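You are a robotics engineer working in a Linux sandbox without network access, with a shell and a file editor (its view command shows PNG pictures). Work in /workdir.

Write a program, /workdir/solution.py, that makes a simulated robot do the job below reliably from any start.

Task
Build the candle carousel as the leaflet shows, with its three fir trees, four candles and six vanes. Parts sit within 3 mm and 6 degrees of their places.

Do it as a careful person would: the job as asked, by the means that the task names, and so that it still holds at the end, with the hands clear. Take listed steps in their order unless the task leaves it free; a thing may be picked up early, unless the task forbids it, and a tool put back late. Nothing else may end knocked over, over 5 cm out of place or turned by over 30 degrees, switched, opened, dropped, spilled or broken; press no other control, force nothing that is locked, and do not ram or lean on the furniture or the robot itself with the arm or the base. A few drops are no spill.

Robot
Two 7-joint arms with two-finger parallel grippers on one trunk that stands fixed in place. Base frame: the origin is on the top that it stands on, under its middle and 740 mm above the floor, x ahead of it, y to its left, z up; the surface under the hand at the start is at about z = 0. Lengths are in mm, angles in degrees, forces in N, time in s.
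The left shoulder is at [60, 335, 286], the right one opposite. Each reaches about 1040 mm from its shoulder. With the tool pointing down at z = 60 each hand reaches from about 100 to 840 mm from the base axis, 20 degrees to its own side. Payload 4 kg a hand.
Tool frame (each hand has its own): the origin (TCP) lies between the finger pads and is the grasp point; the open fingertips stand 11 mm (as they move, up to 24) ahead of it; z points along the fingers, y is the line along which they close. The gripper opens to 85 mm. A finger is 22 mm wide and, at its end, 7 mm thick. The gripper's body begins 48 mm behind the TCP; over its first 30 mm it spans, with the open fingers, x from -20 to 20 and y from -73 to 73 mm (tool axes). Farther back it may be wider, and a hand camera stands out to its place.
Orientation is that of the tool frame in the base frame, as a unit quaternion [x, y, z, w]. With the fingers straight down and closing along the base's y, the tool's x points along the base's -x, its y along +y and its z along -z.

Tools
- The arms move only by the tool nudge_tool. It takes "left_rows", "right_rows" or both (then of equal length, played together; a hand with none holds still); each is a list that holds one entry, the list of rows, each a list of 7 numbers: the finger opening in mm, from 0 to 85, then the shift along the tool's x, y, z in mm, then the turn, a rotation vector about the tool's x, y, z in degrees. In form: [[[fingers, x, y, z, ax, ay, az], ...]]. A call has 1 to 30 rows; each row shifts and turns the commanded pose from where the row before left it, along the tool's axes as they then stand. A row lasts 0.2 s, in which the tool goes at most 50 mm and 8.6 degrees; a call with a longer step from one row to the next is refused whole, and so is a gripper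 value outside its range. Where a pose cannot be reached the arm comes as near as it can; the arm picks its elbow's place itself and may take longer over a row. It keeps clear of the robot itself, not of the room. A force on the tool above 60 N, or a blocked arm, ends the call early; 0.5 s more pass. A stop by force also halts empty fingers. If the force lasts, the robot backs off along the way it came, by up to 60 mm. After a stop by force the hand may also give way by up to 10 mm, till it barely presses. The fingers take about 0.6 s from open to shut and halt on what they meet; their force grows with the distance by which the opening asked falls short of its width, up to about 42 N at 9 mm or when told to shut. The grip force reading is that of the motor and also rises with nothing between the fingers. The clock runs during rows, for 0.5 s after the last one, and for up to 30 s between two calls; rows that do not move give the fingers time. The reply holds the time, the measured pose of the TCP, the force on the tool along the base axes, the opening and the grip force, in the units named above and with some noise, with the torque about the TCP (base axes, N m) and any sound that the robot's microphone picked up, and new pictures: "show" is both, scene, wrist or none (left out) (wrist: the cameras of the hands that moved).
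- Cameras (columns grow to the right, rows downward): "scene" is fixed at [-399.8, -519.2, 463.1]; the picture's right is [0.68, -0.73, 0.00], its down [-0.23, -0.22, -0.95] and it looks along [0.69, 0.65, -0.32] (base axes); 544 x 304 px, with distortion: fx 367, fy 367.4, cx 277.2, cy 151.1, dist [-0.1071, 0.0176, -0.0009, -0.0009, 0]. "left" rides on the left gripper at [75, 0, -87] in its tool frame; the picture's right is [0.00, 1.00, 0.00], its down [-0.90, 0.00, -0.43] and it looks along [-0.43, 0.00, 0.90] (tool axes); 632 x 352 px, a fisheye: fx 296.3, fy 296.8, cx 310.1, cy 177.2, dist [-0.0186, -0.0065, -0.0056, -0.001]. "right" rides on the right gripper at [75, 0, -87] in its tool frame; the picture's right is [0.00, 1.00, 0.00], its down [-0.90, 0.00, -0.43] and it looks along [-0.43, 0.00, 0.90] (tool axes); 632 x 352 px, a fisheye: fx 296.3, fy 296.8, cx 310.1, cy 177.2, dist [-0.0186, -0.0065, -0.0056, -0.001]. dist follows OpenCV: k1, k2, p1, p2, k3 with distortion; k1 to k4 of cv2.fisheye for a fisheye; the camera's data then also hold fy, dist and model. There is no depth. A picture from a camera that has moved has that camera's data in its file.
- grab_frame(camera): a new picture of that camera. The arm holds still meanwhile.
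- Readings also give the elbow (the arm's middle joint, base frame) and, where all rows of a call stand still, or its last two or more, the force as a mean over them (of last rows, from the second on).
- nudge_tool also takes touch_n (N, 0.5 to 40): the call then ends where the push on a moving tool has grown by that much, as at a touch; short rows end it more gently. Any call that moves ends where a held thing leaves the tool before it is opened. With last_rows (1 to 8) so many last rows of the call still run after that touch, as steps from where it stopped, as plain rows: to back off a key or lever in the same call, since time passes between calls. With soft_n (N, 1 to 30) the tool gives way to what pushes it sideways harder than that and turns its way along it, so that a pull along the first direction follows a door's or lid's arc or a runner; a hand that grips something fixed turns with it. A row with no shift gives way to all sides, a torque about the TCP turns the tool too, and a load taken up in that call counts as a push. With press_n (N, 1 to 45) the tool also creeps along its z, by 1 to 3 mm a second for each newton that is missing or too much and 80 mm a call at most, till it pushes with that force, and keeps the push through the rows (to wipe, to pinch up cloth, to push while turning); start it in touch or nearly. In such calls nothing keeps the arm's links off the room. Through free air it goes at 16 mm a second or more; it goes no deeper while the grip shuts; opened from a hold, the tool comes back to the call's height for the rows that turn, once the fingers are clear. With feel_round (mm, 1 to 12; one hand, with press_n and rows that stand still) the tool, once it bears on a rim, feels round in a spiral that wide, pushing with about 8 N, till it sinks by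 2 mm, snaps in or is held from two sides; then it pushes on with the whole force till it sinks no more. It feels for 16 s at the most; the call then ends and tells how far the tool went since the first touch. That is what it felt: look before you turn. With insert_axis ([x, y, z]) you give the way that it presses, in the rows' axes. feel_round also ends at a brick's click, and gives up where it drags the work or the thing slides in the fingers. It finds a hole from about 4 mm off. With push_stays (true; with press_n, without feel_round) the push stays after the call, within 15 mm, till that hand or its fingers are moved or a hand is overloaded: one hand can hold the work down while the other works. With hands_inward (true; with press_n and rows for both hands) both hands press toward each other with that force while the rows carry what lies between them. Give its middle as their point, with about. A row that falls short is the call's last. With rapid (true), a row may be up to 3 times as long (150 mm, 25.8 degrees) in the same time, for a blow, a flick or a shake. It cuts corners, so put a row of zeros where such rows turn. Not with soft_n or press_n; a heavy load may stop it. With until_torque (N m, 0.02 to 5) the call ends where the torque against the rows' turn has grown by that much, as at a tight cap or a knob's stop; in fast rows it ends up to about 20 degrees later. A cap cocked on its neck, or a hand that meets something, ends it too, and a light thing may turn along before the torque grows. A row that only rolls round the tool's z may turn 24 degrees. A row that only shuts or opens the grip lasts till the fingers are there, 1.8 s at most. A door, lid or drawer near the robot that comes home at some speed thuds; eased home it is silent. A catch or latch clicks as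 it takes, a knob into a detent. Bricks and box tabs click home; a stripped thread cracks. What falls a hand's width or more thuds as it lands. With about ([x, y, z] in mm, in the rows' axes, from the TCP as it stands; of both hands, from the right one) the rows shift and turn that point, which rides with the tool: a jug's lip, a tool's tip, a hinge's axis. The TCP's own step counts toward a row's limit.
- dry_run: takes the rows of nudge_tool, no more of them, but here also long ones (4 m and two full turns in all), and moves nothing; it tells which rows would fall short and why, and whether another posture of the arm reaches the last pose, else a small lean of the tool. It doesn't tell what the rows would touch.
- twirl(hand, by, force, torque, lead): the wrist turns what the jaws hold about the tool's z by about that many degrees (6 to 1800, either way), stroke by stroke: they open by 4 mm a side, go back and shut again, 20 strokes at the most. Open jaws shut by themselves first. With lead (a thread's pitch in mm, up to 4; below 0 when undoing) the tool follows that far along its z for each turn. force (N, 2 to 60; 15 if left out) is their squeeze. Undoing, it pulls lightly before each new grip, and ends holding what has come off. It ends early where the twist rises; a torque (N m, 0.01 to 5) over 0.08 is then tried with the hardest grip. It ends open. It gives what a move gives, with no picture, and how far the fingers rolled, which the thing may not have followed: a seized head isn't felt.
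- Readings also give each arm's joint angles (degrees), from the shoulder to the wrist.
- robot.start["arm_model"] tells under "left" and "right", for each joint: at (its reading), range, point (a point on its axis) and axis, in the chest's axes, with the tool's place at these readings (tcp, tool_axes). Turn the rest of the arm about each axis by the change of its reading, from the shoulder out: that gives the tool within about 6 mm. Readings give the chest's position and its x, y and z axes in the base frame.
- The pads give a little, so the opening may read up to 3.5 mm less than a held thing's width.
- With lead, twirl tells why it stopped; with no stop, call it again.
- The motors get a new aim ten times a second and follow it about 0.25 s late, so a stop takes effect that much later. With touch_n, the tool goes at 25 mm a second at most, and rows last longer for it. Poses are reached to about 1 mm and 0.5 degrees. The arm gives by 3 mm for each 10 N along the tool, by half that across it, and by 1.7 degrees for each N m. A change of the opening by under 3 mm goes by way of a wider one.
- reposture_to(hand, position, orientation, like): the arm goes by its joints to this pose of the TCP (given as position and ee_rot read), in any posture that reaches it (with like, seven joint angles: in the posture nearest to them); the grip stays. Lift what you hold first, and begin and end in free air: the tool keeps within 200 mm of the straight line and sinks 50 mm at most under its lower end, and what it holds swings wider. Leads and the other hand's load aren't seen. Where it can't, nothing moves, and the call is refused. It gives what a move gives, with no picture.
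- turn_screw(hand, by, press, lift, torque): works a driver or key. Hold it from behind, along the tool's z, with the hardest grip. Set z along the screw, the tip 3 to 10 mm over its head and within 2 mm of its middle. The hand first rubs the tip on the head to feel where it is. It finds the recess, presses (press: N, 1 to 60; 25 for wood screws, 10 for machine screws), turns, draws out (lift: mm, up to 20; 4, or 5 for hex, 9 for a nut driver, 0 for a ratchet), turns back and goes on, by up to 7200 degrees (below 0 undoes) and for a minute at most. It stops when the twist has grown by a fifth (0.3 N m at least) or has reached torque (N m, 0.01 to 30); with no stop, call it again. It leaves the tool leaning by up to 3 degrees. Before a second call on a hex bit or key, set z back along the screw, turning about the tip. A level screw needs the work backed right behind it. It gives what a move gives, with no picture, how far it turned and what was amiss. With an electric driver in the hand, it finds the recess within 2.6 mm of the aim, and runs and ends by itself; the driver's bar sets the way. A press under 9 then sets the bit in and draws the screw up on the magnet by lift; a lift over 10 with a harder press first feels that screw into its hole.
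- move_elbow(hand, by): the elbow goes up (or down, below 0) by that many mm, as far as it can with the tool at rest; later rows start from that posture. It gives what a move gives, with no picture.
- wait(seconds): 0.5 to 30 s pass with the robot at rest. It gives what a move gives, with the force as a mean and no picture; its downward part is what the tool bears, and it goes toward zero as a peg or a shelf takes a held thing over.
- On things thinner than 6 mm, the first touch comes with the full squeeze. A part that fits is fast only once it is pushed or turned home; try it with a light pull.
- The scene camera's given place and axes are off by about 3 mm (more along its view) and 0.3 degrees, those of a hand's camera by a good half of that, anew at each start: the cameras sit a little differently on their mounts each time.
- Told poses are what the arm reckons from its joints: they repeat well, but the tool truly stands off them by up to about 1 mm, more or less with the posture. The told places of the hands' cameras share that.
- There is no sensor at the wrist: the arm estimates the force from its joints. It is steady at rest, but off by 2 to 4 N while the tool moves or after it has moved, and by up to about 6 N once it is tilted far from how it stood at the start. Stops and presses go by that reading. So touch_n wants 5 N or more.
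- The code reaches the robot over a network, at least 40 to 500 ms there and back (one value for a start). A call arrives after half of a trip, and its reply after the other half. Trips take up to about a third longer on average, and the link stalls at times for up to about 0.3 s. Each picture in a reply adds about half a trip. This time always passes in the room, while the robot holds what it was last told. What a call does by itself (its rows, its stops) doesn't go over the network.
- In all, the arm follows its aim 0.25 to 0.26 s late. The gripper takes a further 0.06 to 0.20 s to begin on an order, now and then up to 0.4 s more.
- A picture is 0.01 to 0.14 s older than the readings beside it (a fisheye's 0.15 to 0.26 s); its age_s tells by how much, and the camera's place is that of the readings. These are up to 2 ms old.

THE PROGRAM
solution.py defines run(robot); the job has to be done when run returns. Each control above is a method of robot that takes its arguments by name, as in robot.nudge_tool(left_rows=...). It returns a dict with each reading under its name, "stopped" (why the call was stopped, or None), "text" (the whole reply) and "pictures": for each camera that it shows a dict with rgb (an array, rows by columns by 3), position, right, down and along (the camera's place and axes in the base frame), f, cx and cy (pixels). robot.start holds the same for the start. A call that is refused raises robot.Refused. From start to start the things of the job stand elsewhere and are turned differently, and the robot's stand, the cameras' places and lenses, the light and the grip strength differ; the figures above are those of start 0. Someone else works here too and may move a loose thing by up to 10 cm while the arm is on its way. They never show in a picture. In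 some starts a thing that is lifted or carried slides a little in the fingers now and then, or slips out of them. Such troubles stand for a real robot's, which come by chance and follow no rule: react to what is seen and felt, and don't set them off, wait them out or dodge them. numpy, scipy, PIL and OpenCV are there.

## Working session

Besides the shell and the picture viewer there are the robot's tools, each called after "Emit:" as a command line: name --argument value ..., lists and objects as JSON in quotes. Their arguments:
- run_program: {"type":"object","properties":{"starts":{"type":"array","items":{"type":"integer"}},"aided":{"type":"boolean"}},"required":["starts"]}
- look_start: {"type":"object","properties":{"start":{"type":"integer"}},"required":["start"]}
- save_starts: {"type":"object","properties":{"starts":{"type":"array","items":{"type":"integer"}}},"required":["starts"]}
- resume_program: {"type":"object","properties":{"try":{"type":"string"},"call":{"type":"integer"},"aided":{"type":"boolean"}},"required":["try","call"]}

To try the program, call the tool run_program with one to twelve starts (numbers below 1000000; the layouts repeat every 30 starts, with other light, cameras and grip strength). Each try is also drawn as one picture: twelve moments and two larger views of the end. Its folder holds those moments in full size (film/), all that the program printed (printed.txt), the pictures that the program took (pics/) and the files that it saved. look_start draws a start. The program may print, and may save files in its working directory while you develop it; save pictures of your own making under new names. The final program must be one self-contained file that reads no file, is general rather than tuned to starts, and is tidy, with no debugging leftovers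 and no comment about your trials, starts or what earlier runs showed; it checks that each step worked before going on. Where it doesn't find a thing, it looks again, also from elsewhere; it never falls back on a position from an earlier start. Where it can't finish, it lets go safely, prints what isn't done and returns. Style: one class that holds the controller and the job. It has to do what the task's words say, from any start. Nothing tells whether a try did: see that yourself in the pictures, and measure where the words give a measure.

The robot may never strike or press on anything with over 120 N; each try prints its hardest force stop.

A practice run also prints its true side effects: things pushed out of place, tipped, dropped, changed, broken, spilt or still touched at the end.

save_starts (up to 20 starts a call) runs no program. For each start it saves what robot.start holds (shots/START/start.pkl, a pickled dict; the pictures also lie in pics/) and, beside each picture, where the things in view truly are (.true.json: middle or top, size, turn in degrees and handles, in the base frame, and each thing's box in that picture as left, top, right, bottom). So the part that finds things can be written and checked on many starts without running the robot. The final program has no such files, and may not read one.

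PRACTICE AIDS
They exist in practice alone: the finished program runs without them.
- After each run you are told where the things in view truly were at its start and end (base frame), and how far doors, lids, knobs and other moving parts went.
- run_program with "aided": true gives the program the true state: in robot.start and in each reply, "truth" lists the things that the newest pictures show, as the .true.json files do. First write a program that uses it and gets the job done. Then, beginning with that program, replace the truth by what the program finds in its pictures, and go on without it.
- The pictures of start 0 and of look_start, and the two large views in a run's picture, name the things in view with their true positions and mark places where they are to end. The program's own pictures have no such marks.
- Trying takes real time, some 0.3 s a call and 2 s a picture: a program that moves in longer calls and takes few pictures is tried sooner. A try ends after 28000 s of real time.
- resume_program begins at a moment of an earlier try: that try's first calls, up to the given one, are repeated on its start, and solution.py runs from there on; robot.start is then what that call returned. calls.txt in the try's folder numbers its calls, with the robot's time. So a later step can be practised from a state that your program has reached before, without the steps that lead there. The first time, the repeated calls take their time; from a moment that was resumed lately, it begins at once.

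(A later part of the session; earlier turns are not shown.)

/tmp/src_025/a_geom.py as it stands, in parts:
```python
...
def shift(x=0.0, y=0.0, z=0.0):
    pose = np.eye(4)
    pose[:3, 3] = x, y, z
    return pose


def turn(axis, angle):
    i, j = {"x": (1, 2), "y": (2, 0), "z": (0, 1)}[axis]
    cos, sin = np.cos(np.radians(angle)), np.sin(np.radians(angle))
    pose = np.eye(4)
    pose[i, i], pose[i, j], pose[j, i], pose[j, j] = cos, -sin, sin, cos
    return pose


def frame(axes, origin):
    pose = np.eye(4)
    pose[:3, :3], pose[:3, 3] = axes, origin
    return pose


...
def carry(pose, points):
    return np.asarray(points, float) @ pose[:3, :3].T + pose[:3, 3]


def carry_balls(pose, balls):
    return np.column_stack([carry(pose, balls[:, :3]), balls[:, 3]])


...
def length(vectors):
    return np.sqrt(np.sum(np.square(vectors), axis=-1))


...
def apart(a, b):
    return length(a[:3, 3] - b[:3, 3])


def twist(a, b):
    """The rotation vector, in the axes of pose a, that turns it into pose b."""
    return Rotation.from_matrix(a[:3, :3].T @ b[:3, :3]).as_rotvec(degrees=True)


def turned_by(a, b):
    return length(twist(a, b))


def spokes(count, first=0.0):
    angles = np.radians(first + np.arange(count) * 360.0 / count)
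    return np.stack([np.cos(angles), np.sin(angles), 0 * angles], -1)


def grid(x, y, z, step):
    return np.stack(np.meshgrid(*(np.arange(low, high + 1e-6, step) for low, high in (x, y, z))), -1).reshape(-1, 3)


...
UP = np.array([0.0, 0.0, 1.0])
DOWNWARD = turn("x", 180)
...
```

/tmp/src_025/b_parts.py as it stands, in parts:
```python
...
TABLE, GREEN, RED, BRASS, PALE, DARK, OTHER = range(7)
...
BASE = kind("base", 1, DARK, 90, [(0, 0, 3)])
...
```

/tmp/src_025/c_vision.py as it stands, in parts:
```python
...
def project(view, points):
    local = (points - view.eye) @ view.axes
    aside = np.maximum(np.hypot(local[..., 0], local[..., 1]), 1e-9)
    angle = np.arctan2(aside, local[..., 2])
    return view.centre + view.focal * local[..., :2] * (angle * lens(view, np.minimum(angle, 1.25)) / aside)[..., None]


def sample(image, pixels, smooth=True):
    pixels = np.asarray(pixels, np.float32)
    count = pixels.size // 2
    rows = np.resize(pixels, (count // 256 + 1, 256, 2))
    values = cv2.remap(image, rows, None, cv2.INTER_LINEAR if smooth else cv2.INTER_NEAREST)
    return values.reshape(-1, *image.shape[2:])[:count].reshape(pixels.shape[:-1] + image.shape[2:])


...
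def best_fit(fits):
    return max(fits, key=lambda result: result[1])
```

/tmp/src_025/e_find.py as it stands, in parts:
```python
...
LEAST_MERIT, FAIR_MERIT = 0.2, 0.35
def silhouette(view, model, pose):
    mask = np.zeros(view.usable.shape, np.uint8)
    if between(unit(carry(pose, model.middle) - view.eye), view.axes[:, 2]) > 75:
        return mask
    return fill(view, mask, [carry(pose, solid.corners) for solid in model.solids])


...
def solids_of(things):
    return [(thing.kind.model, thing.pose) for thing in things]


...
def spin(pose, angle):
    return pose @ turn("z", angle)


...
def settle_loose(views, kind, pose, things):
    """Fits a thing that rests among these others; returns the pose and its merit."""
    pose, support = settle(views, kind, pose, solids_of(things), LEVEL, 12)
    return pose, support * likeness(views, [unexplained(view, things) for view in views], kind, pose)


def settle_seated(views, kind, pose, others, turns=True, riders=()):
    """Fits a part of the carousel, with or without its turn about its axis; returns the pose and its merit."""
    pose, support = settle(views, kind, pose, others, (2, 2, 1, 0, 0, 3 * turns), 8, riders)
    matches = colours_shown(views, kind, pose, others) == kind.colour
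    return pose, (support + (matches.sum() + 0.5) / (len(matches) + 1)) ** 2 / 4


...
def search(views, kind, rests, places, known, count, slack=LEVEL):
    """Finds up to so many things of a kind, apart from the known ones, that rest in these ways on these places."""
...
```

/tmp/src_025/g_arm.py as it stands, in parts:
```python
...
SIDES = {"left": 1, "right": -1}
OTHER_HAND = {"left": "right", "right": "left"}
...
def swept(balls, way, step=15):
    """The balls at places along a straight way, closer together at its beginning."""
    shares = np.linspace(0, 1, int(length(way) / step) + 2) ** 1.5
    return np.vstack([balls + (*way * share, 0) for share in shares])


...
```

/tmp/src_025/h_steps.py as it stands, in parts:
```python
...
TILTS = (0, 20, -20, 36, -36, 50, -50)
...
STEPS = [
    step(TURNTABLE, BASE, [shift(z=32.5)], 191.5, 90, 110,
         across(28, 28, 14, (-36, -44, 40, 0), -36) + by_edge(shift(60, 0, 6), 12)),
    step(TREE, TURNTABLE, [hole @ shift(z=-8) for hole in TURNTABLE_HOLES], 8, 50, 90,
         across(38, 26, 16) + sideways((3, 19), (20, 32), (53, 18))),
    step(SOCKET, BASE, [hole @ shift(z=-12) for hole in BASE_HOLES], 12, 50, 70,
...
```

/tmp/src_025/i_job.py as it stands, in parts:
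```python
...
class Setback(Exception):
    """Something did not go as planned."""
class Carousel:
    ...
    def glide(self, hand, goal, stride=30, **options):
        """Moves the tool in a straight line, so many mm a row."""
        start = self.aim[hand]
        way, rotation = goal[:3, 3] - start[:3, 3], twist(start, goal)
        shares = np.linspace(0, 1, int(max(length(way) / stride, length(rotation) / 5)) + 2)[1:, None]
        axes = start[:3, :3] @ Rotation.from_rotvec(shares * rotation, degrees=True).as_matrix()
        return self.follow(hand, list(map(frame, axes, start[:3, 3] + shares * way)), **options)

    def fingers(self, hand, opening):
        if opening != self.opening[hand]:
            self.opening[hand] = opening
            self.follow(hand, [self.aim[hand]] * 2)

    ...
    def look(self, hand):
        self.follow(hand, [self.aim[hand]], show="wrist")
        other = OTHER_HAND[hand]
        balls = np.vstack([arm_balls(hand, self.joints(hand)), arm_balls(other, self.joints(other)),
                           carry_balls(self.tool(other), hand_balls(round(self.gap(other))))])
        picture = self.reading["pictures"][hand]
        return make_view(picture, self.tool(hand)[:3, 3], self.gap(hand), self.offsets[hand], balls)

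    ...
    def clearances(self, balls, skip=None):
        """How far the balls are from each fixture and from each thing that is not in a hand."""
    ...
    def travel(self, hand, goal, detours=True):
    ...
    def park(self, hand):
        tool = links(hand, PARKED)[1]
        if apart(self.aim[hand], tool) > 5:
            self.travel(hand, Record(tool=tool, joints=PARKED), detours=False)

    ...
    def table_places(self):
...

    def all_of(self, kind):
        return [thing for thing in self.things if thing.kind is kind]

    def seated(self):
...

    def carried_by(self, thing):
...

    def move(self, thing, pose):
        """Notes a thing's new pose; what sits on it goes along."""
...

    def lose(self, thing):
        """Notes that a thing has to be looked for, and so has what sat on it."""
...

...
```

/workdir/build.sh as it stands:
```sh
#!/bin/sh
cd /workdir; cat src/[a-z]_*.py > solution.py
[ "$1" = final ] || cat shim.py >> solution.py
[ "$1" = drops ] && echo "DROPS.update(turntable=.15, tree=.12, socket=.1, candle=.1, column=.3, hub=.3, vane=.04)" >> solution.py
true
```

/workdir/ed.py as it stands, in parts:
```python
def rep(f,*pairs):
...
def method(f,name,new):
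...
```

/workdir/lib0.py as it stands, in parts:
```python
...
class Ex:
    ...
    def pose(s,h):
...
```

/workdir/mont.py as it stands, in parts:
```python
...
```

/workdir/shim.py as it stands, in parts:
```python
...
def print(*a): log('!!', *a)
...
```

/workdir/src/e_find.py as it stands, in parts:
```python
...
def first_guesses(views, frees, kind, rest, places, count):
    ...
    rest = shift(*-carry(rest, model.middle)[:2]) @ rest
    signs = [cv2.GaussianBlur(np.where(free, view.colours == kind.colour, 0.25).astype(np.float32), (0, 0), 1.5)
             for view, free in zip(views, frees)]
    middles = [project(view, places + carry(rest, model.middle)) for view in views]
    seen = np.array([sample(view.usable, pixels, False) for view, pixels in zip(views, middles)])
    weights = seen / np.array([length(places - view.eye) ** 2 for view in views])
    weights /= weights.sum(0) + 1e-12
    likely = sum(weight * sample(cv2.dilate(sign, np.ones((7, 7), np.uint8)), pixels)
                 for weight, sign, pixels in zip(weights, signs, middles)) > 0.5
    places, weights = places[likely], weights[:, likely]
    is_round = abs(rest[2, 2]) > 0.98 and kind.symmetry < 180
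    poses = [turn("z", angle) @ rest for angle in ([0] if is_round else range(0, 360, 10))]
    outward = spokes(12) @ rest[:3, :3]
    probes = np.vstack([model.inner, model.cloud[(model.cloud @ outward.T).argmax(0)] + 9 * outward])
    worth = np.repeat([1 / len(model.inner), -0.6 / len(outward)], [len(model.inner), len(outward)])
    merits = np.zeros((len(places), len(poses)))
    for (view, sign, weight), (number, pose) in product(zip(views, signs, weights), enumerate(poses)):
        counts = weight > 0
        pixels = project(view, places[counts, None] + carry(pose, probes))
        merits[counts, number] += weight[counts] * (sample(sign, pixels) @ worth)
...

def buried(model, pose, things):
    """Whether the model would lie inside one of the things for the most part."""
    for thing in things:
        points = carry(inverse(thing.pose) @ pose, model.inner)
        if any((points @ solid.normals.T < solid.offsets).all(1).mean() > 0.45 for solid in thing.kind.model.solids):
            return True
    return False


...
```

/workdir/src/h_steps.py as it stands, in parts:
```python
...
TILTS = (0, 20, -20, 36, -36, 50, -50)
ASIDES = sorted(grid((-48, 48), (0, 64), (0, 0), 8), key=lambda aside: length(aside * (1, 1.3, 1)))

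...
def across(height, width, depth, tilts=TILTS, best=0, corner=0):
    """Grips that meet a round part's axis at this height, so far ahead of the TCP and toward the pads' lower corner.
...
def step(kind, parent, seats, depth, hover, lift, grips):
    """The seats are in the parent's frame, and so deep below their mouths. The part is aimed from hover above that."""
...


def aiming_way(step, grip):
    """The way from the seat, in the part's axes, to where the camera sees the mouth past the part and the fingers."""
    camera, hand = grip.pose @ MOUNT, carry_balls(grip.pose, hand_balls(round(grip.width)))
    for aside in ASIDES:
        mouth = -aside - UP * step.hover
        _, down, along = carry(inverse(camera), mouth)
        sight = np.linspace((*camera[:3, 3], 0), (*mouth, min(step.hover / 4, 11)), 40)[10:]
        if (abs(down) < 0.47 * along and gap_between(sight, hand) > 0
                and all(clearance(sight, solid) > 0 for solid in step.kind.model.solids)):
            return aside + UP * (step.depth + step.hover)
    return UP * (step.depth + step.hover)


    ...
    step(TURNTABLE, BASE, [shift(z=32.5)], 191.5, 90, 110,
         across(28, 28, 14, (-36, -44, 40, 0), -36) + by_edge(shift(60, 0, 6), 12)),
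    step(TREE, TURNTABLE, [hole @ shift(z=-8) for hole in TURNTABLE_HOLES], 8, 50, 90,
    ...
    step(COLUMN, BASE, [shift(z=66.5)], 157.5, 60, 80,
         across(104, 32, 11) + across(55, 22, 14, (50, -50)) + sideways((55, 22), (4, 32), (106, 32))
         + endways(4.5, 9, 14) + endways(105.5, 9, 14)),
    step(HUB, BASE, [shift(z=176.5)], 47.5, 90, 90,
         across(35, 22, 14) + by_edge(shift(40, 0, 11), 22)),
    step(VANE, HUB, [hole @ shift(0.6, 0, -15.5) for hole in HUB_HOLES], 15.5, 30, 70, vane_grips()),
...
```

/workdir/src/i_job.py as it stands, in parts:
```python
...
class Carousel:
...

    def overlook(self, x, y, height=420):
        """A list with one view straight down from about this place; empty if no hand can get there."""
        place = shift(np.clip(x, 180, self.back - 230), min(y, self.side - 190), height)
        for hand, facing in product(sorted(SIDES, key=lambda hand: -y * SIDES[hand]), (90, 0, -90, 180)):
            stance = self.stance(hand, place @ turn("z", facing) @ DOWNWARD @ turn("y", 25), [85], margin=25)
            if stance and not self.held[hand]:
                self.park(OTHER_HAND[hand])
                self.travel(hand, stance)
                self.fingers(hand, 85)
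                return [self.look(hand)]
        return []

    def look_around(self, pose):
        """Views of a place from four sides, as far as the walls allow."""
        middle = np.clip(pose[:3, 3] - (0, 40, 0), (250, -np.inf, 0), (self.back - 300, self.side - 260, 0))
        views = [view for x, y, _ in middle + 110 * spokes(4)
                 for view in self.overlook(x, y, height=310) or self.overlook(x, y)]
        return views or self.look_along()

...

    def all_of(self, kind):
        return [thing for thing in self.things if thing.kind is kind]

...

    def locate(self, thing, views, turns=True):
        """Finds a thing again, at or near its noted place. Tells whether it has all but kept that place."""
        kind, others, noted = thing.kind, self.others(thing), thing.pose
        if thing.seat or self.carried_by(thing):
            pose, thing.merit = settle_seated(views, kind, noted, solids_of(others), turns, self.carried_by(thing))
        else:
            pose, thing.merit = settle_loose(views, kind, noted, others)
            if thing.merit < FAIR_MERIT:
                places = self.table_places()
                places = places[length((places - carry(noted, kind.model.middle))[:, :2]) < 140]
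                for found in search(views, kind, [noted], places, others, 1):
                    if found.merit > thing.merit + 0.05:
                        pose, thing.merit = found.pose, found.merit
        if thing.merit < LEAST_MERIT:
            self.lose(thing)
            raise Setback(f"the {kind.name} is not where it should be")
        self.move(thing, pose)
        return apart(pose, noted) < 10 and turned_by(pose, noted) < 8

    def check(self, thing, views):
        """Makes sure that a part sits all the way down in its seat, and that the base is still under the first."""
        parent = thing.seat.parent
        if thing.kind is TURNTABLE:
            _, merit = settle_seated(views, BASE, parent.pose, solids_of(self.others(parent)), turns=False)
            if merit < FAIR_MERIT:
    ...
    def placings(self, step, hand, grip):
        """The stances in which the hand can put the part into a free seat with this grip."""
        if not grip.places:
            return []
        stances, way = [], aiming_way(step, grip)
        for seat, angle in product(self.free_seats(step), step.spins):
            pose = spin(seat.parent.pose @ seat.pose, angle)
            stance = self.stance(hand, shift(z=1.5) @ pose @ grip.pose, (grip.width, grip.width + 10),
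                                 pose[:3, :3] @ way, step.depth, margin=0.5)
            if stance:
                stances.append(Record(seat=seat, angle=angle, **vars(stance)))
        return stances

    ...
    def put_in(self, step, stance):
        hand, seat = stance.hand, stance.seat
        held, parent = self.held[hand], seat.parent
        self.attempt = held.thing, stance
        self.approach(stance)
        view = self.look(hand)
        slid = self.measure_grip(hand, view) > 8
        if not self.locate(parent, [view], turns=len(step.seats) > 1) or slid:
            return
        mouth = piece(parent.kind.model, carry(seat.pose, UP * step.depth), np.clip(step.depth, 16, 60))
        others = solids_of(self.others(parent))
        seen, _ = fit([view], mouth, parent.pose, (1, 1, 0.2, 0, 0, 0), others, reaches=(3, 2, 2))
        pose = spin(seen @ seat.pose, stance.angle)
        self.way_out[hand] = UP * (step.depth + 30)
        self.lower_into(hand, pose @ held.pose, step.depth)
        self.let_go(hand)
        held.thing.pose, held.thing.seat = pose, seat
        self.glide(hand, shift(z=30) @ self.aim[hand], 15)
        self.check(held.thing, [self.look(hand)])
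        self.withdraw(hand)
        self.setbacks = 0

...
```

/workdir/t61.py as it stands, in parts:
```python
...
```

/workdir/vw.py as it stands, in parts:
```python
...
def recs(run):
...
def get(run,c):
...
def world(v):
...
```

```bash
cd /workdir && cat > e1.py <<'EOF'
from ed import *
rep('h','grid((-48, 48), (0, 64)','grid((-136, 48), (0, 64)','abs(down) < 0.47 * along','-0.47 < down / along < 0.1',
 '(-36, -44, 40, 0), -36)','(-36, -20, 0), -36)',
 'across(104, 32, 11) + across(55, 22, 14, (50, -50))','across(104, 32, 11, TILTS[:6]) + across(55, 22, 14, [50])',
 'across(35, 22, 14) +','across(35, 22, 14, TILTS[:6]) +')
EOF
python3 e1.py; time python3 t61.py
```

```text
turntable 0 tilt -36 [  0.   0. 282.] outline pts 81 low 50 inner 5
turntable 1 tilt -20 [-32.  40. 282.] outline pts 139 low 72 inner 12
turntable 2 tilt 0 [-64.   0. 282.] outline pts 164 low 66 inner 19
tree 0 tilt 0 [ 0.  0. 58.] outline pts 75 low 75 inner 13
tree 1 tilt 20 [-24.   0.  58.] outline pts 70 low 70 inner 14
tree 2 tilt -20 [ 0.  0. 58.] outline pts 152 low 152 inner 20
tree 3 tilt 36 [-40.   0.  58.] outline pts 66 low 66 inner 13
tree 4 tilt -36 [ 0.  0. 58.] outline pts 178 low 172 inner 25
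tree 5 tilt 50 [-64.   0.  58.] outline pts 66 low 66 inner 13
tree 6 tilt -50 [ 0.  0. 58.] outline pts 215 low 172 inner 30
socket 0 tilt 0 [ 0.  0. 62.] outline pts 150 low 144 inner 19
socket 1 tilt 20 [-16.   0.  62.] outline pts 81 low 81 inner 14
socket 2 tilt -20 [ 0.  0. 62.] outline pts 186 low 150 inner 24
socket 3 tilt 36 [-32.  16.  62.] outline pts 93 low 81 inner 16
socket 4 tilt -36 [ 0.  0. 62.] outline pts 205 low 163 inner 28
socket 5 tilt 50 [-56.   8.  62.] outline pts 120 low 79 inner 15
socket 6 tilt -50 [ 0.  0. 62.] outline pts 231 low 185 inner 28
candle 0 tilt 0 [ 0.  0. 72.] outline pts 69 low 69 inner 30
candle 1 tilt 20 [-16.   0.  72.] outline pts 64 low 64 inner 30
candle 2 tilt -20 [ 0.  0. 72.] outline pts 77 low 77 inner 30
candle 3 tilt 36 [-24.   0.  72.] outline pts 51 low 51 inner 28
candle 4 tilt -36 [ 0.  0. 72.] outline pts 81 low 81 inner 30
candle 5 tilt 50 [-56.   0.  72.] outline pts 43 low 43 inner 27
candle 6 tilt -50 [16.  0. 72.] outline pts 85 low 85 inner 30
column 0 tilt 0 [-16.   0. 218.] outline pts 204 low 153 inner 21
column 1 tilt 20 [-24.   0. 218.] outline pts 181 low 130 inner 18
column 2 tilt -20 [  0.   0. 218.] outline pts 136 low 85 inner 12
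column 3 tilt 36 [-48.   0. 218.] outline pts 128 low 85 inner 14
column 4 tilt -36 [ 32.  32. 218.] outline pts 100 low 66 inner 7
column 5 tilt 50 [-88.   8. 218.] outline pts 118 low 104 inner 9
column 6 tilt 50 [-96.  64. 218.] outline pts 63 low 46 inner 8
hub 0 tilt 0 [-32.   0. 138.] outline pts 189 low 138 inner 19
hub 1 tilt 20 [-56.   0. 138.] outline pts 142 low 91 inner 17
hub 2 tilt -20 [  0.   0. 138.] outline pts 136 low 85 inner 12
hub 3 tilt 36 [-80.   0. 138.] outline pts 104 low 85 inner 13
hub 4 tilt -36 [  0.   0. 138.] outline pts 73 low 44 inner 5
hub 5 tilt 50 [-112.    0.  138.] outline pts 74 low 57 inner 3
vane 0 tilt 0 [ 0.  0. 46.] outline pts 283 low 200 inner 30
vane 1 tilt 20 [ 8.  0. 46.] outline pts 269 low 181 inner 30
vane 2 tilt -20 [ 0.  0. 46.] outline pts 289 low 208 inner 28
vane 3 tilt 36 [24.  0. 46.] outline pts 299 low 218 inner 30
vane 4 tilt -36 [ 0.  0. 46.] outline pts 259 low 174 inner 25
vane 5 tilt 50 [32. 16. 46.] outline pts 291 low 210 inner 29
vane 6 tilt -50 [ 0.  0. 46.] outline pts 224 low 148 inner 24
vane 7 tilt 0 [ 0. 24. 46.] outline pts 88 low 88 inner 9
vane 8 tilt 20 [-24.  24.  46.] outline pts 79 low 74 inner 9
vane 9 tilt -20 [ 0. 24. 46.] outline pts 160 low 133 inner 16
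vane 10 tilt 36 [-40.  24.  46.] outline pts 79 low 67 inner 8
vane 11 tilt -36 [ 0. 32. 46.] outline pts 197 low 121 inner 23
vane 12 tilt 50 [-48.  32.  46.] outline pts 105 low 70 inner 8
vane 13 tilt -50 [-40.   0.  46.] outline pts 125 low 125 inner 15
real	0m0.848s
user	0m1.137s
sys	0m0.087s
```

```bash
cd /workdir && cat > e1.py <<'EOF'
from ed import *
rep('i','''            if stance:
                stances.append(Record(seat=seat, angle=angle, **vars(stance)))
''','''            if stance and self.clearances(carry_balls(pose, hovering)).min() > 0:
                stances.append(Record(seat=seat, angle=angle, **vars(stance)))
''','''        stances, way = [], aiming_way(step, grip)
''','''        stances, way = [], aiming_way(step, grip)
        hovering = swept(step.kind.model.balls + (0, 0, way[2], 0), way * (1, 1, 0))
''','''        self.way_out[hand] = UP * (step.depth + 30)
''','''        self.glide(hand, shift(z=step.depth + step.hover) @ pose @ held.pose)
        self.way_out[hand] = UP * (step.depth + 30)
''')
method('i','overlook','''
    def overlook(self, x, y, height=420):
        """A list with one view straight down from about this place; empty if no hand can get there."""
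        hands = sorted(SIDES, key=lambda hand: (bool(self.held[hand]), -y * SIDES[hand]))
        for hand, facing in product(hands, (90, 0, -90, 180)):
            held = self.held[hand]
            place = shift(np.clip(x, 180, self.back - 230), min(y, self.side - 190), 420 if held else height)
            stance = self.stance(hand, place @ turn("z", facing) @ DOWNWARD @ turn("y", 25), [85], margin=25)
            if stance:
                self.park(OTHER_HAND[hand])
                self.travel(hand, stance)
                self.fingers(hand, 0 if held else 85)
                view = self.look(hand)
                if held:
                    view.usable[silhouette(view, held.thing.kind.model, held.thing.pose) > 0] = 0
                return [view]
        return []
''')
method('i','locate','''
    def locate(self, thing, views, turns=True):
        """Finds a thing again, at or near its noted place. Tells whether it has all but kept that place."""
        kind, others, noted, riders = thing.kind, self.others(thing), thing.pose, self.carried_by(thing)
        if thing.seat or riders:
            pose, thing.merit = settle_seated(views, kind, noted, solids_of(others), turns, riders)
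        else:
            pose, thing.merit = settle_loose(views, kind, noted, others)
        if thing.merit < FAIR_MERIT and not thing.seat:
            places = self.table_places()
            places = places[length((places - carry(noted, kind.model.middle))[:, :2]) < 140]
            unmoved = self.others(thing, *self.seated()) if riders else others
            for found in search(views, kind, [noted], places, unmoved, 1):
                if riders:
                    self.move(thing, frame(noted[:3, :3], found.pose[:3, 3]))
                    found.pose, found.merit = settle_seated(views, kind, thing.pose, solids_of(others), True, riders)
                if found.merit > thing.merit + 0.05:
                    pose, thing.merit = found.pose, found.merit
        self.move(thing, pose)
        if thing.merit < LEAST_MERIT:
            self.lose(thing)
            raise Setback(f"the {kind.name} is not where it should be")
        return apart(pose, noted) < 10 and turned_by(pose, noted) < 8
''')
rep('e','''                 for weight, sign, pixels in zip(weights, signs, middles)) > 0.5
    places, weights = places[likely], weights[:, likely]
''','''                 for weight, sign, pixels in zip(weights, signs, middles)) > 0.5
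    if kind is not BASE:  # its middle may be covered
        places, weights = places[likely], weights[:, likely]
''')
EOF
python3 e1.py; cat > t62.py <<'EOF'
from vw import *
import time
def attach(c):
    for t in c.things:
        t.failures=[];t.merit=1
    for t in c.things:
        if t.seat:
            st=[s for s in STEPS if s.kind is t.kind][0]
            par,sp=min(product(c.all_of(st.parent),st.seats),key=lambda p:apart(p[0].pose@p[1],t.pose))
            t.seat=Record(parent=par,pose=sp)
    c.lost=[]
rng=np.random.default_rng(0)
for run,calls in [('025:202',[845,848,851,854]),('025:202',[917,920,922,929]),('025:199',None),('025:200',None),('025:208',None),('025:219',None)]:
    calls=calls or sorted(recs(run))[-4:]
    views=[get(run,k) for k in calls]
    for trial in range(4):
        v=get(run,calls[-1]);c=world(v);attach(c)
        b=c.all_of(BASE)[0];true=b.pose
        off=[0,20,60,100][trial];a=rng.uniform(0,6.28)
        c.move(b,shift(off*np.cos(a),off*np.sin(a))@spin(b.pose,rng.uniform(-20,20)*(off>0)))
        t=time.time()
        try:c.locate(b,views if trial%2==0 else views[:1],turns=False)
        except Setback as e: print(e)
        print(run,off,'%.2f'%b.merit,(b.pose-true)[:3,3].round(1),twist(true,b.pose).round(1),'%.1fs'%(time.time()-t))
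EOF
python3 t62.py
```

```text
025:202 0 0.20 [ 5.4 -4.7 -0.3] [0. 0. 0.] 0.8s
the base is not where it should be
025:202 20 0.14 [14.7  4.2  0.1] [  0.    0.  -19.3] 0.5s
the base is not where it should be
025:202 60 0.07 [ 19.6 -58.7   0. ] [ 0.  -0.  16.5] 0.7s
the base is not where it should be
025:202 100 0.15 [-79.6 -54.8   0.5] [-0.  -0.   9.2] 0.4s
the base is not where it should be
025:202 0 0.15 [-3.1  1.5  0.2] [ 0. -0. -0.] 0.2s
025:202 20 0.26 [  5.8 -13.8  -0.8] [ -0.    0.  -19.9] 0.2s
the base is not where it should be
025:202 60 0.06 [ 39.5 -45.5   0.3] [  0.    0.  -18.7] 0.7s
the base is not where it should be
025:202 100 0.05 [ -11.2 -104.8   -0.3] [ -0.  -0. -13.] 0.2s
025:199 0 0.70 [ 1.5  0.6 -0.6] [-0. -0.  0.] 0.1s
the base is not where it should be
025:199 20 0.19 [-2.1 17.3 -0.4] [-0.   0.  -3.1] 0.5s
the base is not where it should be
025:199 60 0.04 [57.9 16.   1.3] [ -0.   0. -15.] 0.7s
the base is not where it should be
025:199 100 0.07 [-50.  -87.4   0.2] [0.  0.  5.9] 0.3s
025:200 0 0.73 [-2.3  0.7 -0.5] [ 0.  0. -0.] 0.1s
the base is not where it should be
025:200 20 0.07 [21.9  0.6 -0.2] [ 0.   0.  19.2] 0.2s
the base is not where it should be
025:200 60 0.04 [-21.5 -57.5  -0.2] [0. 0. 6.] 0.7s
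the base is not where it should be
025:200 100 0.02 [-37.6 -92.3  -0. ] [-0.   0.  -4.4] 0.2s
025:208 0 0.77 [-1.3 -0.4  0. ] [ 0. -0. -0.] 0.1s
025:208 20 0.28 [-21.   -3.8   0.6] [ 0.  -0.  -7.6] 0.4s
the base is not where it should be
025:208 60 0.04 [-59.7   4.4  -0.1] [ 0.   0.  15.6] 0.7s
the base is not where it should be
025:208 100 0.07 [ 91.2 -37.3  -0.1] [-0.  -0.  -5.7] 0.2s
025:219 0 0.60 [-0.2 -1.4  0.1] [-0.  0.  0.] 0.1s
the base is not where it should be
025:219 20 0.13 [-6.6 -6.6 -0.7] [-0.   0.  -6.5] 0.3s
the base is not where it should be
025:219 60 0.02 [-45.4  41.   -0.2] [-0.   0.  15.6] 0.7s
the base is not where it should be
025:219 100 0.06 [11.3 92.5  0.4] [0.  0.  4.9] 0.4s
```

```bash
cd /workdir && cat > e1.py <<'EOF'
from ed import *
method('i','locate','''
    def settle_carousel(self, base, views):
        """The pose and merit of a base that may have been pushed aside with all that sits on it."""
        noted, fits = base.pose, []
        for place in dark_rings(views, self.places_near(base)):
            self.move(base, frame(noted[:3, :3], place + UP * noted[2, 3]))
            others = solids_of(self.others(base))
            fits.append(settle_seated(views, BASE, base.pose, others, riders=self.carried_by(base)))
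        return best_fit(fits)

    def locate(self, thing, views, turns=True):
        """Finds a thing again, at or near its noted place. Tells whether it has all but kept that place."""
        kind, others, noted, riders = thing.kind, self.others(thing), thing.pose, self.carried_by(thing)
        if thing.seat or riders:
            pose, thing.merit = settle_seated(views, kind, noted, solids_of(others), turns, riders)
            if kind is BASE and thing.merit < FAIR_MERIT:
                pose, thing.merit = best_fit([(pose, thing.merit), self.settle_carousel(thing, views)])
        else:
            pose, thing.merit = settle_loose(views, kind, noted, others)
            if thing.merit < FAIR_MERIT:
                for found in search(views, kind, [noted], self.places_near(thing), others, 1):
                    if found.merit > thing.merit + 0.05:
                        pose, thing.merit = found.pose, found.merit
        self.move(thing, pose if thing.merit > LEAST_MERIT else noted)
        if thing.merit <= LEAST_MERIT:
            self.lose(thing)
            raise Setback(f"the {kind.name} is not where it should be")
        return apart(pose, noted) < 10 and turned_by(pose, noted) < 8
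''')
rep('i','''    def all_of(self, kind):''','''    def places_near(self, thing):
        places = self.table_places()
        return places[length((places - carry(thing.pose, thing.kind.model.middle))[:, :2]) < 140]

    def all_of(self, kind):''')
rep('e','''    if kind is not BASE:  # its middle may be covered
        places, weights = places[likely], weights[:, likely]
''','''    places, weights = places[likely], weights[:, likely]
''','''def buried(''','''def dark_rings(views, places):
    """The few places for the base at which it is darkest just inside its rim, and lightest just outside."""
    def dark(radius, height):
        ring = places[:, None] + spokes(36) * radius + UP * height
        return sum(sample((view.colours == DARK) * view.usable, project(view, ring), False).mean(1) for view in views)

    return places[np.argsort(dark(123, 15) - dark(111, 28))[:5]]


def buried(''')
EOF
python3 e1.py; python3 t62.py
```

```text
025:202 0 0.50 [  7.1 -10.8  -0.6] [-0.  -0.   5.3] 2.2s
025:202 20 0.37 [  5.  -11.5   1.9] [-0.  -0.   1.4] 0.6s
025:202 60 0.34 [  7.1 -10.7  -0.7] [-0.   0.   2.6] 2.2s
025:202 100 0.59 [  5.4 -11.3   2.3] [ 0.  -0.   2.6] 0.6s
025:202 0 0.43 [  4.5 -14.1  -1.4] [-0.   0.   7.7] 2.0s
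025:202 20 0.26 [  5.8 -13.8  -0.8] [ -0.    0.  -19.9] 0.5s
025:202 60 0.26 [  4.9 -14.3  -1.7] [-0.   0.   6.3] 2.1s
025:202 100 0.26 [  5.7 -13.5  -1.1] [-0.   0.   6.2] 0.6s
025:199 0 0.70 [ 1.5  0.6 -0.6] [-0. -0.  0.] 0.1s
025:199 20 0.65 [ 2.1  0.7 -0.5] [-0.  -0.   1.2] 0.6s
025:199 60 0.26 [ 1.6  0.6 -0.9] [-0.  0.  1.] 2.2s
025:199 100 0.58 [ 2.   0.6 -0.7] [-0.  -0.  -1.3] 0.6s
025:200 0 0.73 [-2.3  0.7 -0.5] [ 0.  0. -0.] 0.1s
025:200 20 0.36 [-1.4  1.3  0.2] [-0.   0.  -3.7] 0.6s
025:200 60 0.46 [-2.2  0.8 -0.7] [-0.   0.  -1.4] 2.2s
025:200 100 0.67 [-1.4  1.1  0.1] [-0.  -0.   1.8] 0.6s
025:208 0 0.77 [-1.3 -0.4  0. ] [ 0. -0. -0.] 0.1s
025:208 20 0.49 [-0.2 -0.3 -0.3] [0.  0.  0.9] 0.6s
025:208 60 0.26 [-1.4 -0.2 -0.2] [ 0.   0.  -3.8] 2.2s
025:208 100 0.54 [-0.2 -0.3 -0.4] [0.  0.  0.9] 0.6s
025:219 0 0.60 [-0.2 -1.4  0.1] [-0.  0.  0.] 0.1s
025:219 20 0.44 [ 1.  -1.1 -0.4] [-0.   0.   0.8] 0.7s
025:219 60 0.21 [ 0.7 -1.5 -0.1] [-0.   0.  -3.6] 2.4s
025:219 100 0.43 [ 0.8 -1.2  0.2] [-0.   0.  -1.5] 0.6s
```

```bash
cd /workdir && cat > e1.py <<'EOF'
from ed import *
method('i','settle_carousel','''
    def settle_carousel(self, base, views):
        """The pose and merit of a base that may have been pushed aside with all that sits on it."""
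        pose = frame(base.pose[:3, :3], darkest_ring(views, self.places_near(base)) + UP * base.pose[2, 3])
        for _ in range(3):
            self.move(base, pose)
            pose, merit = settle_seated(views, BASE, pose, solids_of(self.others(base)), riders=self.carried_by(base))
        return pose, merit
''')
rep('e','def dark_rings(','def darkest_ring(','The few places for','The place for','places[np.argsort(dark(123, 15) - dark(111, 28))[:5]]','places[np.argmax(dark(111, 28) - dark(123, 15))]')
EOF
python3 e1.py; python3 t62.py; cat mockall.sh; cat mkres.py; grep -n "locate\|overlook" shim.py
```

```text
025:202 0 0.61 [  7.1 -10.8  -0.6] [-0.  -0.   5.2] 1.5s
025:202 20 0.50 [  5.2 -11.1   0.6] [-0.  -0.   6.1] 0.4s
025:202 60 0.56 [  7.  -10.8  -0.6] [-0.  -0.   2.7] 1.5s
025:202 100 0.65 [  5.6 -11.4   2.8] [ 0.  -0.   2.8] 0.4s
025:202 0 0.51 [  4.5 -14.1  -1.4] [-0.   0.   7.5] 1.5s
025:202 20 0.32 [  3.2 -16.2  -1.7] [-0.   0.   3.8] 0.4s
025:202 60 0.51 [  4.4 -14.1  -1.4] [0.  0.  7.4] 1.5s
025:202 100 0.32 [  3.2 -16.1  -2.2] [-0.   0.   3.5] 0.4s
025:199 0 0.70 [ 1.5  0.6 -0.6] [-0. -0.  0.] 0.1s
025:199 20 0.68 [ 2.   0.6 -0.9] [-0.  -0.  -1.6] 0.4s
025:199 60 0.68 [ 1.6  0.6 -0.8] [-0.  -0.   1.1] 1.5s
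025:199 100 0.68 [ 2.   0.6 -1. ] [-0.  -0.  -1.6] 0.4s
025:200 0 0.73 [-2.3  0.7 -0.5] [ 0.  0. -0.] 0.1s
025:200 20 0.75 [-0.9  1.  -1.8] [-0.   0.  -5.6] 0.4s
025:200 60 0.67 [-2.4  0.9 -0.9] [ 0.  0. -1.] 1.5s
025:200 100 0.66 [-0.7  1.  -2. ] [-0.   0.   1.3] 0.4s
025:208 0 0.77 [-1.3 -0.4  0. ] [ 0. -0. -0.] 0.1s
025:208 20 0.45 [-0.4 -0.3 -0.3] [0.  0.  2.2] 0.4s
025:208 60 0.74 [-1.1 -0.4  0.3] [ 0.   0.  -1.4] 1.5s
025:208 100 0.45 [-0.4 -0.3 -0.4] [0.  0.  2.2] 0.4s
025:219 0 0.60 [-0.2 -1.4  0.1] [-0.  0.  0.] 0.1s
025:219 20 0.59 [ 0.9 -1.2  0.3] [-0.   0.   0.1] 0.4s
025:219 60 0.55 [-0.1 -1.4  0.1] [-0.   0.  -1.6] 1.6s
025:219 100 0.70 [ 0.8 -1.2  0.4] [-0.   0.  -1.2] 0.4s
export OMP_NUM_THREADS=1 OPENBLAS_NUM_THREADS=1; cd /workdir; L=${*:-$(seq 0 29)}
echo $L | xargs -n1 -P2 python3 mock.py
for n in $L; do echo "== $n: put $(grep -c ^PUT /tmp/mock$n/log.txt) setdown $(grep -c ^SETD /tmp/mock$n/log.txt) meet $(grep -c ^MEET /tmp/mock$n/log.txt) $(tail -1 /tmp/mock$n/log.txt)"; grep '^!!' /tmp/mock$n/log.txt | grep -v 'is built' | uniq -c | head -8; done
# appends a state restorer to solution.py: python3 mkres.py RUN LOOKCALL
from vw import *
v=get(sys.argv[1],int(sys.argv[2]))
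if not any(t.kind is NEXT_KIT[0] for t in v.things):
    R=recs(sys.argv[1]);v.things+=find_next_kit([get(sys.argv[1],c) for c in sorted(R) if not R[c]['things']],*v.walls)
S=[(t.kind.name,t.pose.round(5).tolist(),t.seat) for t in v.things]
open('solution.py','a').write('''
STATE=%r
WALLS=%r
def _survey(s):
    s.set_walls(*WALLS); KD={k.name:k for k in KINDS+[LEAFLET]+NEXT_KIT}
    s.opening={h:round(s.gap(h)) for h in SIDES}
    s.things=[new_thing(KD[n],frame(Rotation.from_matrix(np.array(p)[:3,:3]).as_matrix(),np.array(p)[:3,3]),.8) for n,p,_ in STATE]
    for st in STEPS:
        for t,(_,_,seat) in zip(s.things,STATE):
            if t.kind is st.kind and seat: t.seat=min(s.free_seats(st),key=lambda q:apart(q.parent.pose@q.pose,t.pose))
Logged.survey=_survey
'''%(S,tuple(map(float,v.walls))))
off=open('runs/%s/log.txt'%sys.argv[1].replace(':','_start')).readline()[8:].replace('array','np.array')
open('solution.py','a').write('''
OFFS=%s
def mount_offset(p): return OFFS[p['hand']]
_run=run
def run(robot):
    robot.start['pictures']={h:dict(hand=h,rgb=np.zeros(3)) for h in SIDES}; _run(robot)
'''%off)
33:    def locate(s, t, views, *a, **k):
35:        try: return super().locate(t, views, *a, **k)
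36:        finally: log(' locate', t.kind.name, 'merit %.2f' % t.merit, P(t.pose), 'd', (t.pose - p)[:3, 3], twist(p, t.pose))
```

```bash
cd /workdir && cat > e1.py <<'EOF'
from ed import *
method('i','locate','''
    def locate(self, thing, views, turns=True):
        """Finds a thing again, at or near its noted place. Tells whether it has all but kept that place."""
        kind, others, noted, riders = thing.kind, self.others(thing), thing.pose, self.carried_by(thing)
        if thing.seat or riders:
            pose, merit = settle_seated(views, kind, noted, solids_of(others), turns, riders)
        else:
            pose, merit = settle_loose(views, kind, noted, others)
            if merit < FAIR_MERIT:
                for found in search(views, kind, [noted], self.places_near(thing), others, 1):
                    if found.merit > merit + 0.05:
                        pose, merit = found.pose, found.merit
        if kind is BASE and merit < FAIR_MERIT:
            pushed, support = self.settle_carousel(thing, views)
            if support > (merit if riders else FAIR_MERIT):
                pose, merit = pushed, support
        thing.merit = merit
        self.move(thing, noted if merit < LEAST_MERIT else pose)
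        if merit < LEAST_MERIT:
            self.lose(thing)
            raise Setback(f"the {kind.name} is not where it should be")
        return apart(pose, noted) < 10 and turned_by(pose, noted) < 8
''')
EOF
python3 e1.py; ./build.sh; (sh mockall.sh > /tmp/mock_026.txt 2>&1 &) ; python3 mkres.py 025:202 824; tail -3 solution.py; sed -n '815,826p' runs/025_start202/calls.txt | cut -c1-120
```

```text
_run=run
def run(robot):
    robot.start['pictures']={h:dict(hand=h,rgb=np.zeros(3)) for h in SIDES}; _run(robot)
815 1644.2 s reposture_to
816 1645.1 s nudge_tool
817 1662.7 s reposture_to
818 1666.3 s reposture_to
819 1668.9 s reposture_to
820 1671.5 s reposture_to
821 1674.0 s reposture_to
822 1676.5 s reposture_to
823 1678.0 s nudge_tool
824 1679.0 s nudge_tool
825 1680.1 s nudge_tool
826 1683.9 s nudge_tool
```

Emit:
resume_program --try "025_start202" --call 824

```text
start 202: the program ran to its end; ended at 1752 s after 36 calls; force stops 0; side effects: none; picture: runs/026_start202/film.png
truly, at the start (base frame, mm): carousel base middle [323.0, 176.0, 112.0], turned -5.0 degrees; carousel turntable middle [400.0, -33.0, 17.0], turned -96.0 degrees; wooden fir tree middle [65.0, -159.0, 35.0], turned -69.0 degrees; wooden fir tree middle [283.0, -237.0, 35.0], turned 53.0 degrees; wooden fir tree middle [540.0, -171.0, 35.0], turned 69.0 degrees; brass candle socket middle [145.0, 194.0, 15.0], turned 167.0 degrees; small red candle middle [232.0, 9.0, 47.0], turned -91.0 degrees; brass candle socket middle [412.0, -201.0, 15.0], turned -20.0 degrees; small red candle middle [231.0, -41.0, 47.0], turned -91.0 degrees; brass candle socket middle [492.0, -263.0, 15.0], turned 141.0 degrees; small red candle middle [230.0, -91.0, 47.0],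 turned -91.0 degrees; brass candle socket middle [149.0, 267.0, 15.0], turned 26.0 degrees; small red candle middle [229.0, -141.0, 47.0], turned -91.0 degrees; turned column middle [480.0, 478.0, 55.0], turned -13.0 degrees; fan hub middle [344.0, 620.0, 21.0], turned -142.0 degrees; fan vane middle [215.0, 581.0, 29.0], turned 92.0 degrees
truly, at the end (base frame, mm): carousel base middle [323.0, 176.0, 112.0], turned -5.0 degrees; carousel turntable middle [323.0, 176.0, 49.0], turned -96.0 degrees; wooden fir tree middle [362.0, 194.0, 71.0], turned -75.0 degrees; wooden fir tree middle [318.0, 133.0, 71.0], turned -104.0 degrees; wooden fir tree middle [288.0, 202.0, 71.0], turned -57.0 degrees; brass candle socket middle [382.0, 105.0, 31.0], turned -166.0 degrees; small red candle middle [383.0, 105.0, 63.0], turned -66.0 degrees; brass candle socket middle [395.0, 235.0, 31.0], turned 64.0 degrees; small red candle middle [252.0, 117.0, 63.0], turned -96.0 degrees; small red candle middle [395.0, 235.0, 63.0], turned 24.0 degrees; brass candle socket middle [252.0, 117.0, 31.0], turned -59.0 degrees; small red candle middle [264.0, 248.0, 63.0], turned -6.0 degrees; turned column middle [324.0, 176.0, 121.0], turned -17.0 degrees; fan hub middle [323.0, 177.0, 197.0], turned 84.0 degrees; fan vane middle [331.0, 254.0, 198.0], turned 84.0 degrees; fan vane middle [393.0, 209.0, 198.0], turned 24.0 degrees
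```

```bash
cd /workdir && grep -v ' rep ' runs/026_start202/log.txt | cut -c1-150 | grep -v "locate \(tree\|socket\|candle\)" | head -50; ./build.sh; python3 mkres.py 025:206 391; echo "del STEPS[6:]" >> solution.py
```

```text
offsets {'left': array([1.2, 0.1, 1.1]), 'right': array([ 2.8,  0.5, -5.1])}
PICK vane [ 406.1 -102.3    3.5] left grip 21 [ 371.  -101.    34.2] [136.9   9.7 153.6] cost 2.1 cpu 1.0
  c2 look l
 locate vane merit 0.92 [ 405.  -102.7    3.3] [136.3   9.7 -40.4] d [-1.1 -0.4 -0.2] [ 0.1  0.4 -0.4]
  c3 1683s l gl  [ 369.8 -101.   104. ] err [-0.2 -0.1 -0.5] F [-0.3  0.  -0.1] gap 22.8  
  c4 1687s l gl {'touch_n': 9} [ 369.8 -101.    34. ] err [-0.3  0.1  0.9] F [-1.1  0.6 -1.3] gap 22.8  
  c5 1688s l gl  [ 369.8 -101.    34. ] err [-0.  -0.4  3.2] F [-0.3  0.8  2.5] gap 12.0  
  c6 1690s l gl  [ 369.8 -101.4  107.2] err [ 0.3  1.4 -2.5] F [ 0.  -0.3 -0.6] gap 12.0  
  c7 look l
 grip vane merit 0.84 at [-21.2   0.   43.1] d [-0.2  0.   1.1] [-0.4  0.3 -0. ]
PUT vane left [362.9 145.1 227.2] [ -36.7    0.3 -179.6] cost 1.8
  c11 look l
 grip vane merit 0.78 at [-21.2   0.6  43.2] d [-0.1  0.5  0.1] [-0.3 -0.3 -0.2]
 locate hub merit 0.87 [323.2 176.1 176. ] [-156.8    0.     0. ] d [ 0.3  0.9 -0.2] [ 0.   0.  -0.1]
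  c12 1703s l gl  [363.1 146.2 271.2] err [ 0.   0.1 -0.1] F [-1.3  0.2 -0.7] gap 12.0  
  c13 1704s l gl  [363.1 146.2 250.2] err [ 0.5 -0.4  0.3] F [-1.2  0.1  0.2] gap 12.0  
  c14 1707s l gl {'touch_n': 7} [363.1 146.2 234.2] err [ 0.  -0.3 -0.4] F [-0.2 -0.5 -0.1] gap 12.0  
  c15 1709s l gl {'touch_n': 9} [363.1 146.2 221.2] err [ 0.2 -0.   3.9] F [-0.4  0.  -0.3] gap 12.0 stopped in rowthe force on the tool changed by 
 LOWERED vane height -0.6 calls 3 off [-0.2 -0.1]
  c16 1710s l gl  [363.1 146.2 225.1] err [ 0.2 -0.  -0.1] F [ 0.   0.6 -0.6] gap 22.0  
  c17 1712s l gl  [363.1 146.2 255.1] err [0.  0.2 0.5] F [ 0.1  0.  -0.7] gap 22.0  
  c18 look l
 locate vane merit 0.79 [345.7 159.7 182.5] [-36.1  -0.   -0. ] d [-0.4  0.8 -0. ] [-0.   0.   0.8]
  c19 1714s l gl  [363.1 146.2 300.6] err [-0.1  0.1  1. ] F [-0.2 -0.3 -0.4] gap 22.0  
INSPECT
  c23 1726s l gl  [431.6 135.1 310. ] err [ 0.2 -0.1 -0.3] F [-0.4  0.3 -0.8] gap 84.8  
  c24 look l
  c27 look l
  c30 look l
  c33 look l
 locate turntable merit 0.65 [321.6 174.7  31.9] [24.7 -0.  -0. ] d [-0.  -0.1  1.1] [-0. -0. -0.]
 locate hub merit 0.63 [322.  175.7 176.1] [-156.8    0.     0. ] d [-1.2 -0.4  0.1] [0. 0. 0.]
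 locate vane merit 0.70 [296.1 163.9 182.9] [-156.9    0.     0. ] d [-0.5 -0.9  1.1] [0. 0. 0.]
 locate vane merit 0.71 [298.7 191.8 181.8] [143.   0.   0.] d [-1.2 -0.9  1. ] [0. 0. 0.]
 locate vane merit 0.61 [323.1 203.7 181.1] [82.2  0.  -0. ] d [-2.8  0.4  0.6] [0. 0. 0.]
 locate vane merit 0.54 [319.  147.3 182.9] [-97.2   0.    0. ] d [-0.2 -1.3  1.2] [-0.  0.  0.]
 locate vane merit 0.65 [347.3 188.2 181.9] [22.6 -0.  -0. ] d [-0.   1.8  1.4] [0. 0. 0.]
 locate vane merit 0.77 [344.6 159.3 182.3] [-36.1   0.   -0. ] d [ 0.1 -0.1 -0.3] [-0.  0. -0.]
!! inspected: least 0.52 candle, highest 1.4 socket vanes [182.9 181.8 181.1 182.9 181.9 182.3]
!! The carousel is built.
END 1752 s sim, 60 s real, 36 calls
```

Emit:
resume_program --try "025_start206" --call 391

```text
start 206: the program ran to its end; ended at 928 s after 60 calls; force stops 0; side effects: none; picture: runs/027_start206/film.png
truly, at the start (base frame, mm): carousel base middle [361.0, 547.0, 112.0], turned -88.0 degrees; carousel turntable middle [448.0, 339.0, 17.0], turned 100.0 degrees; wooden fir tree middle [190.0, 288.0, 35.0], turned -10.0 degrees; wooden fir tree middle [492.0, 208.0, 35.0], turned 97.0 degrees; wooden fir tree middle [499.0, 115.0, 35.0], turned 25.0 degrees; brass candle socket middle [144.0, 478.0, 15.0], turned 3.0 degrees; small red candle middle [310.0, 379.0, 47.0], turned -84.0 degrees; brass candle socket middle [174.0, 412.0, 15.0], turned -60.0 degrees; small red candle middle [316.0, 329.0, 47.0], turned -84.0 degrees; brass candle socket middle [584.0, 240.0, 15.0], turned -107.0 degrees; small red candle middle [321.0, 279.0, 47.0], turned -84.0 degrees; brass candle socket middle [394.0, 147.0, 15.0], turned -51.0 degrees; small red candle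 middle [327.0, 229.0, 47.0], turned -84.0 degrees; turned column middle [500.0, 858.0, 55.0], turned 133.0 degrees; fan hub middle [634.0, 869.0, 21.0], turned 44.0 degrees; fan vane middle [146.0, 979.0, 11.0], turned 170.0 degrees
truly, at the end (base frame, mm): carousel base middle [361.0, 547.0, 112.0], turned -88.0 degrees; carousel turntable middle [361.0, 547.0, 49.0], turned 154.0 degrees; wooden fir tree middle [396.0, 571.0, 71.0], turned 58.0 degrees; wooden fir tree middle [322.0, 566.0, 71.0], turned -143.0 degrees; wooden fir tree middle [363.0, 505.0, 71.0], turned -119.0 degrees; brass candle socket middle [423.0, 614.0, 31.0], turned 4.0 degrees; small red candle middle [293.0, 609.0, 63.0], turned -81.0 degrees; brass candle socket middle [293.0, 609.0, 31.0], turned 32.0 degrees; small red candle middle [429.0, 484.0, 63.0], turned -51.0 degrees; brass candle socket middle [429.0, 484.0, 31.0], turned -33.0 degrees; small red candle middle [422.0, 614.0, 63.0], turned -81.0 degrees; brass candle socket middle [298.0, 479.0, 31.0], turned -86.0 degrees; small red candle middle [298.0, 478.0, 63.0], turned -81.0 degrees; turned column middle [360.0, 546.0, 121.0], turned -150.0 degrees; fan hub middle [360.0, 547.0, 197.0], turned 2.0 degrees; fan vane middle [146.0, 979.0, 11.0], turned 170.0 degrees
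```

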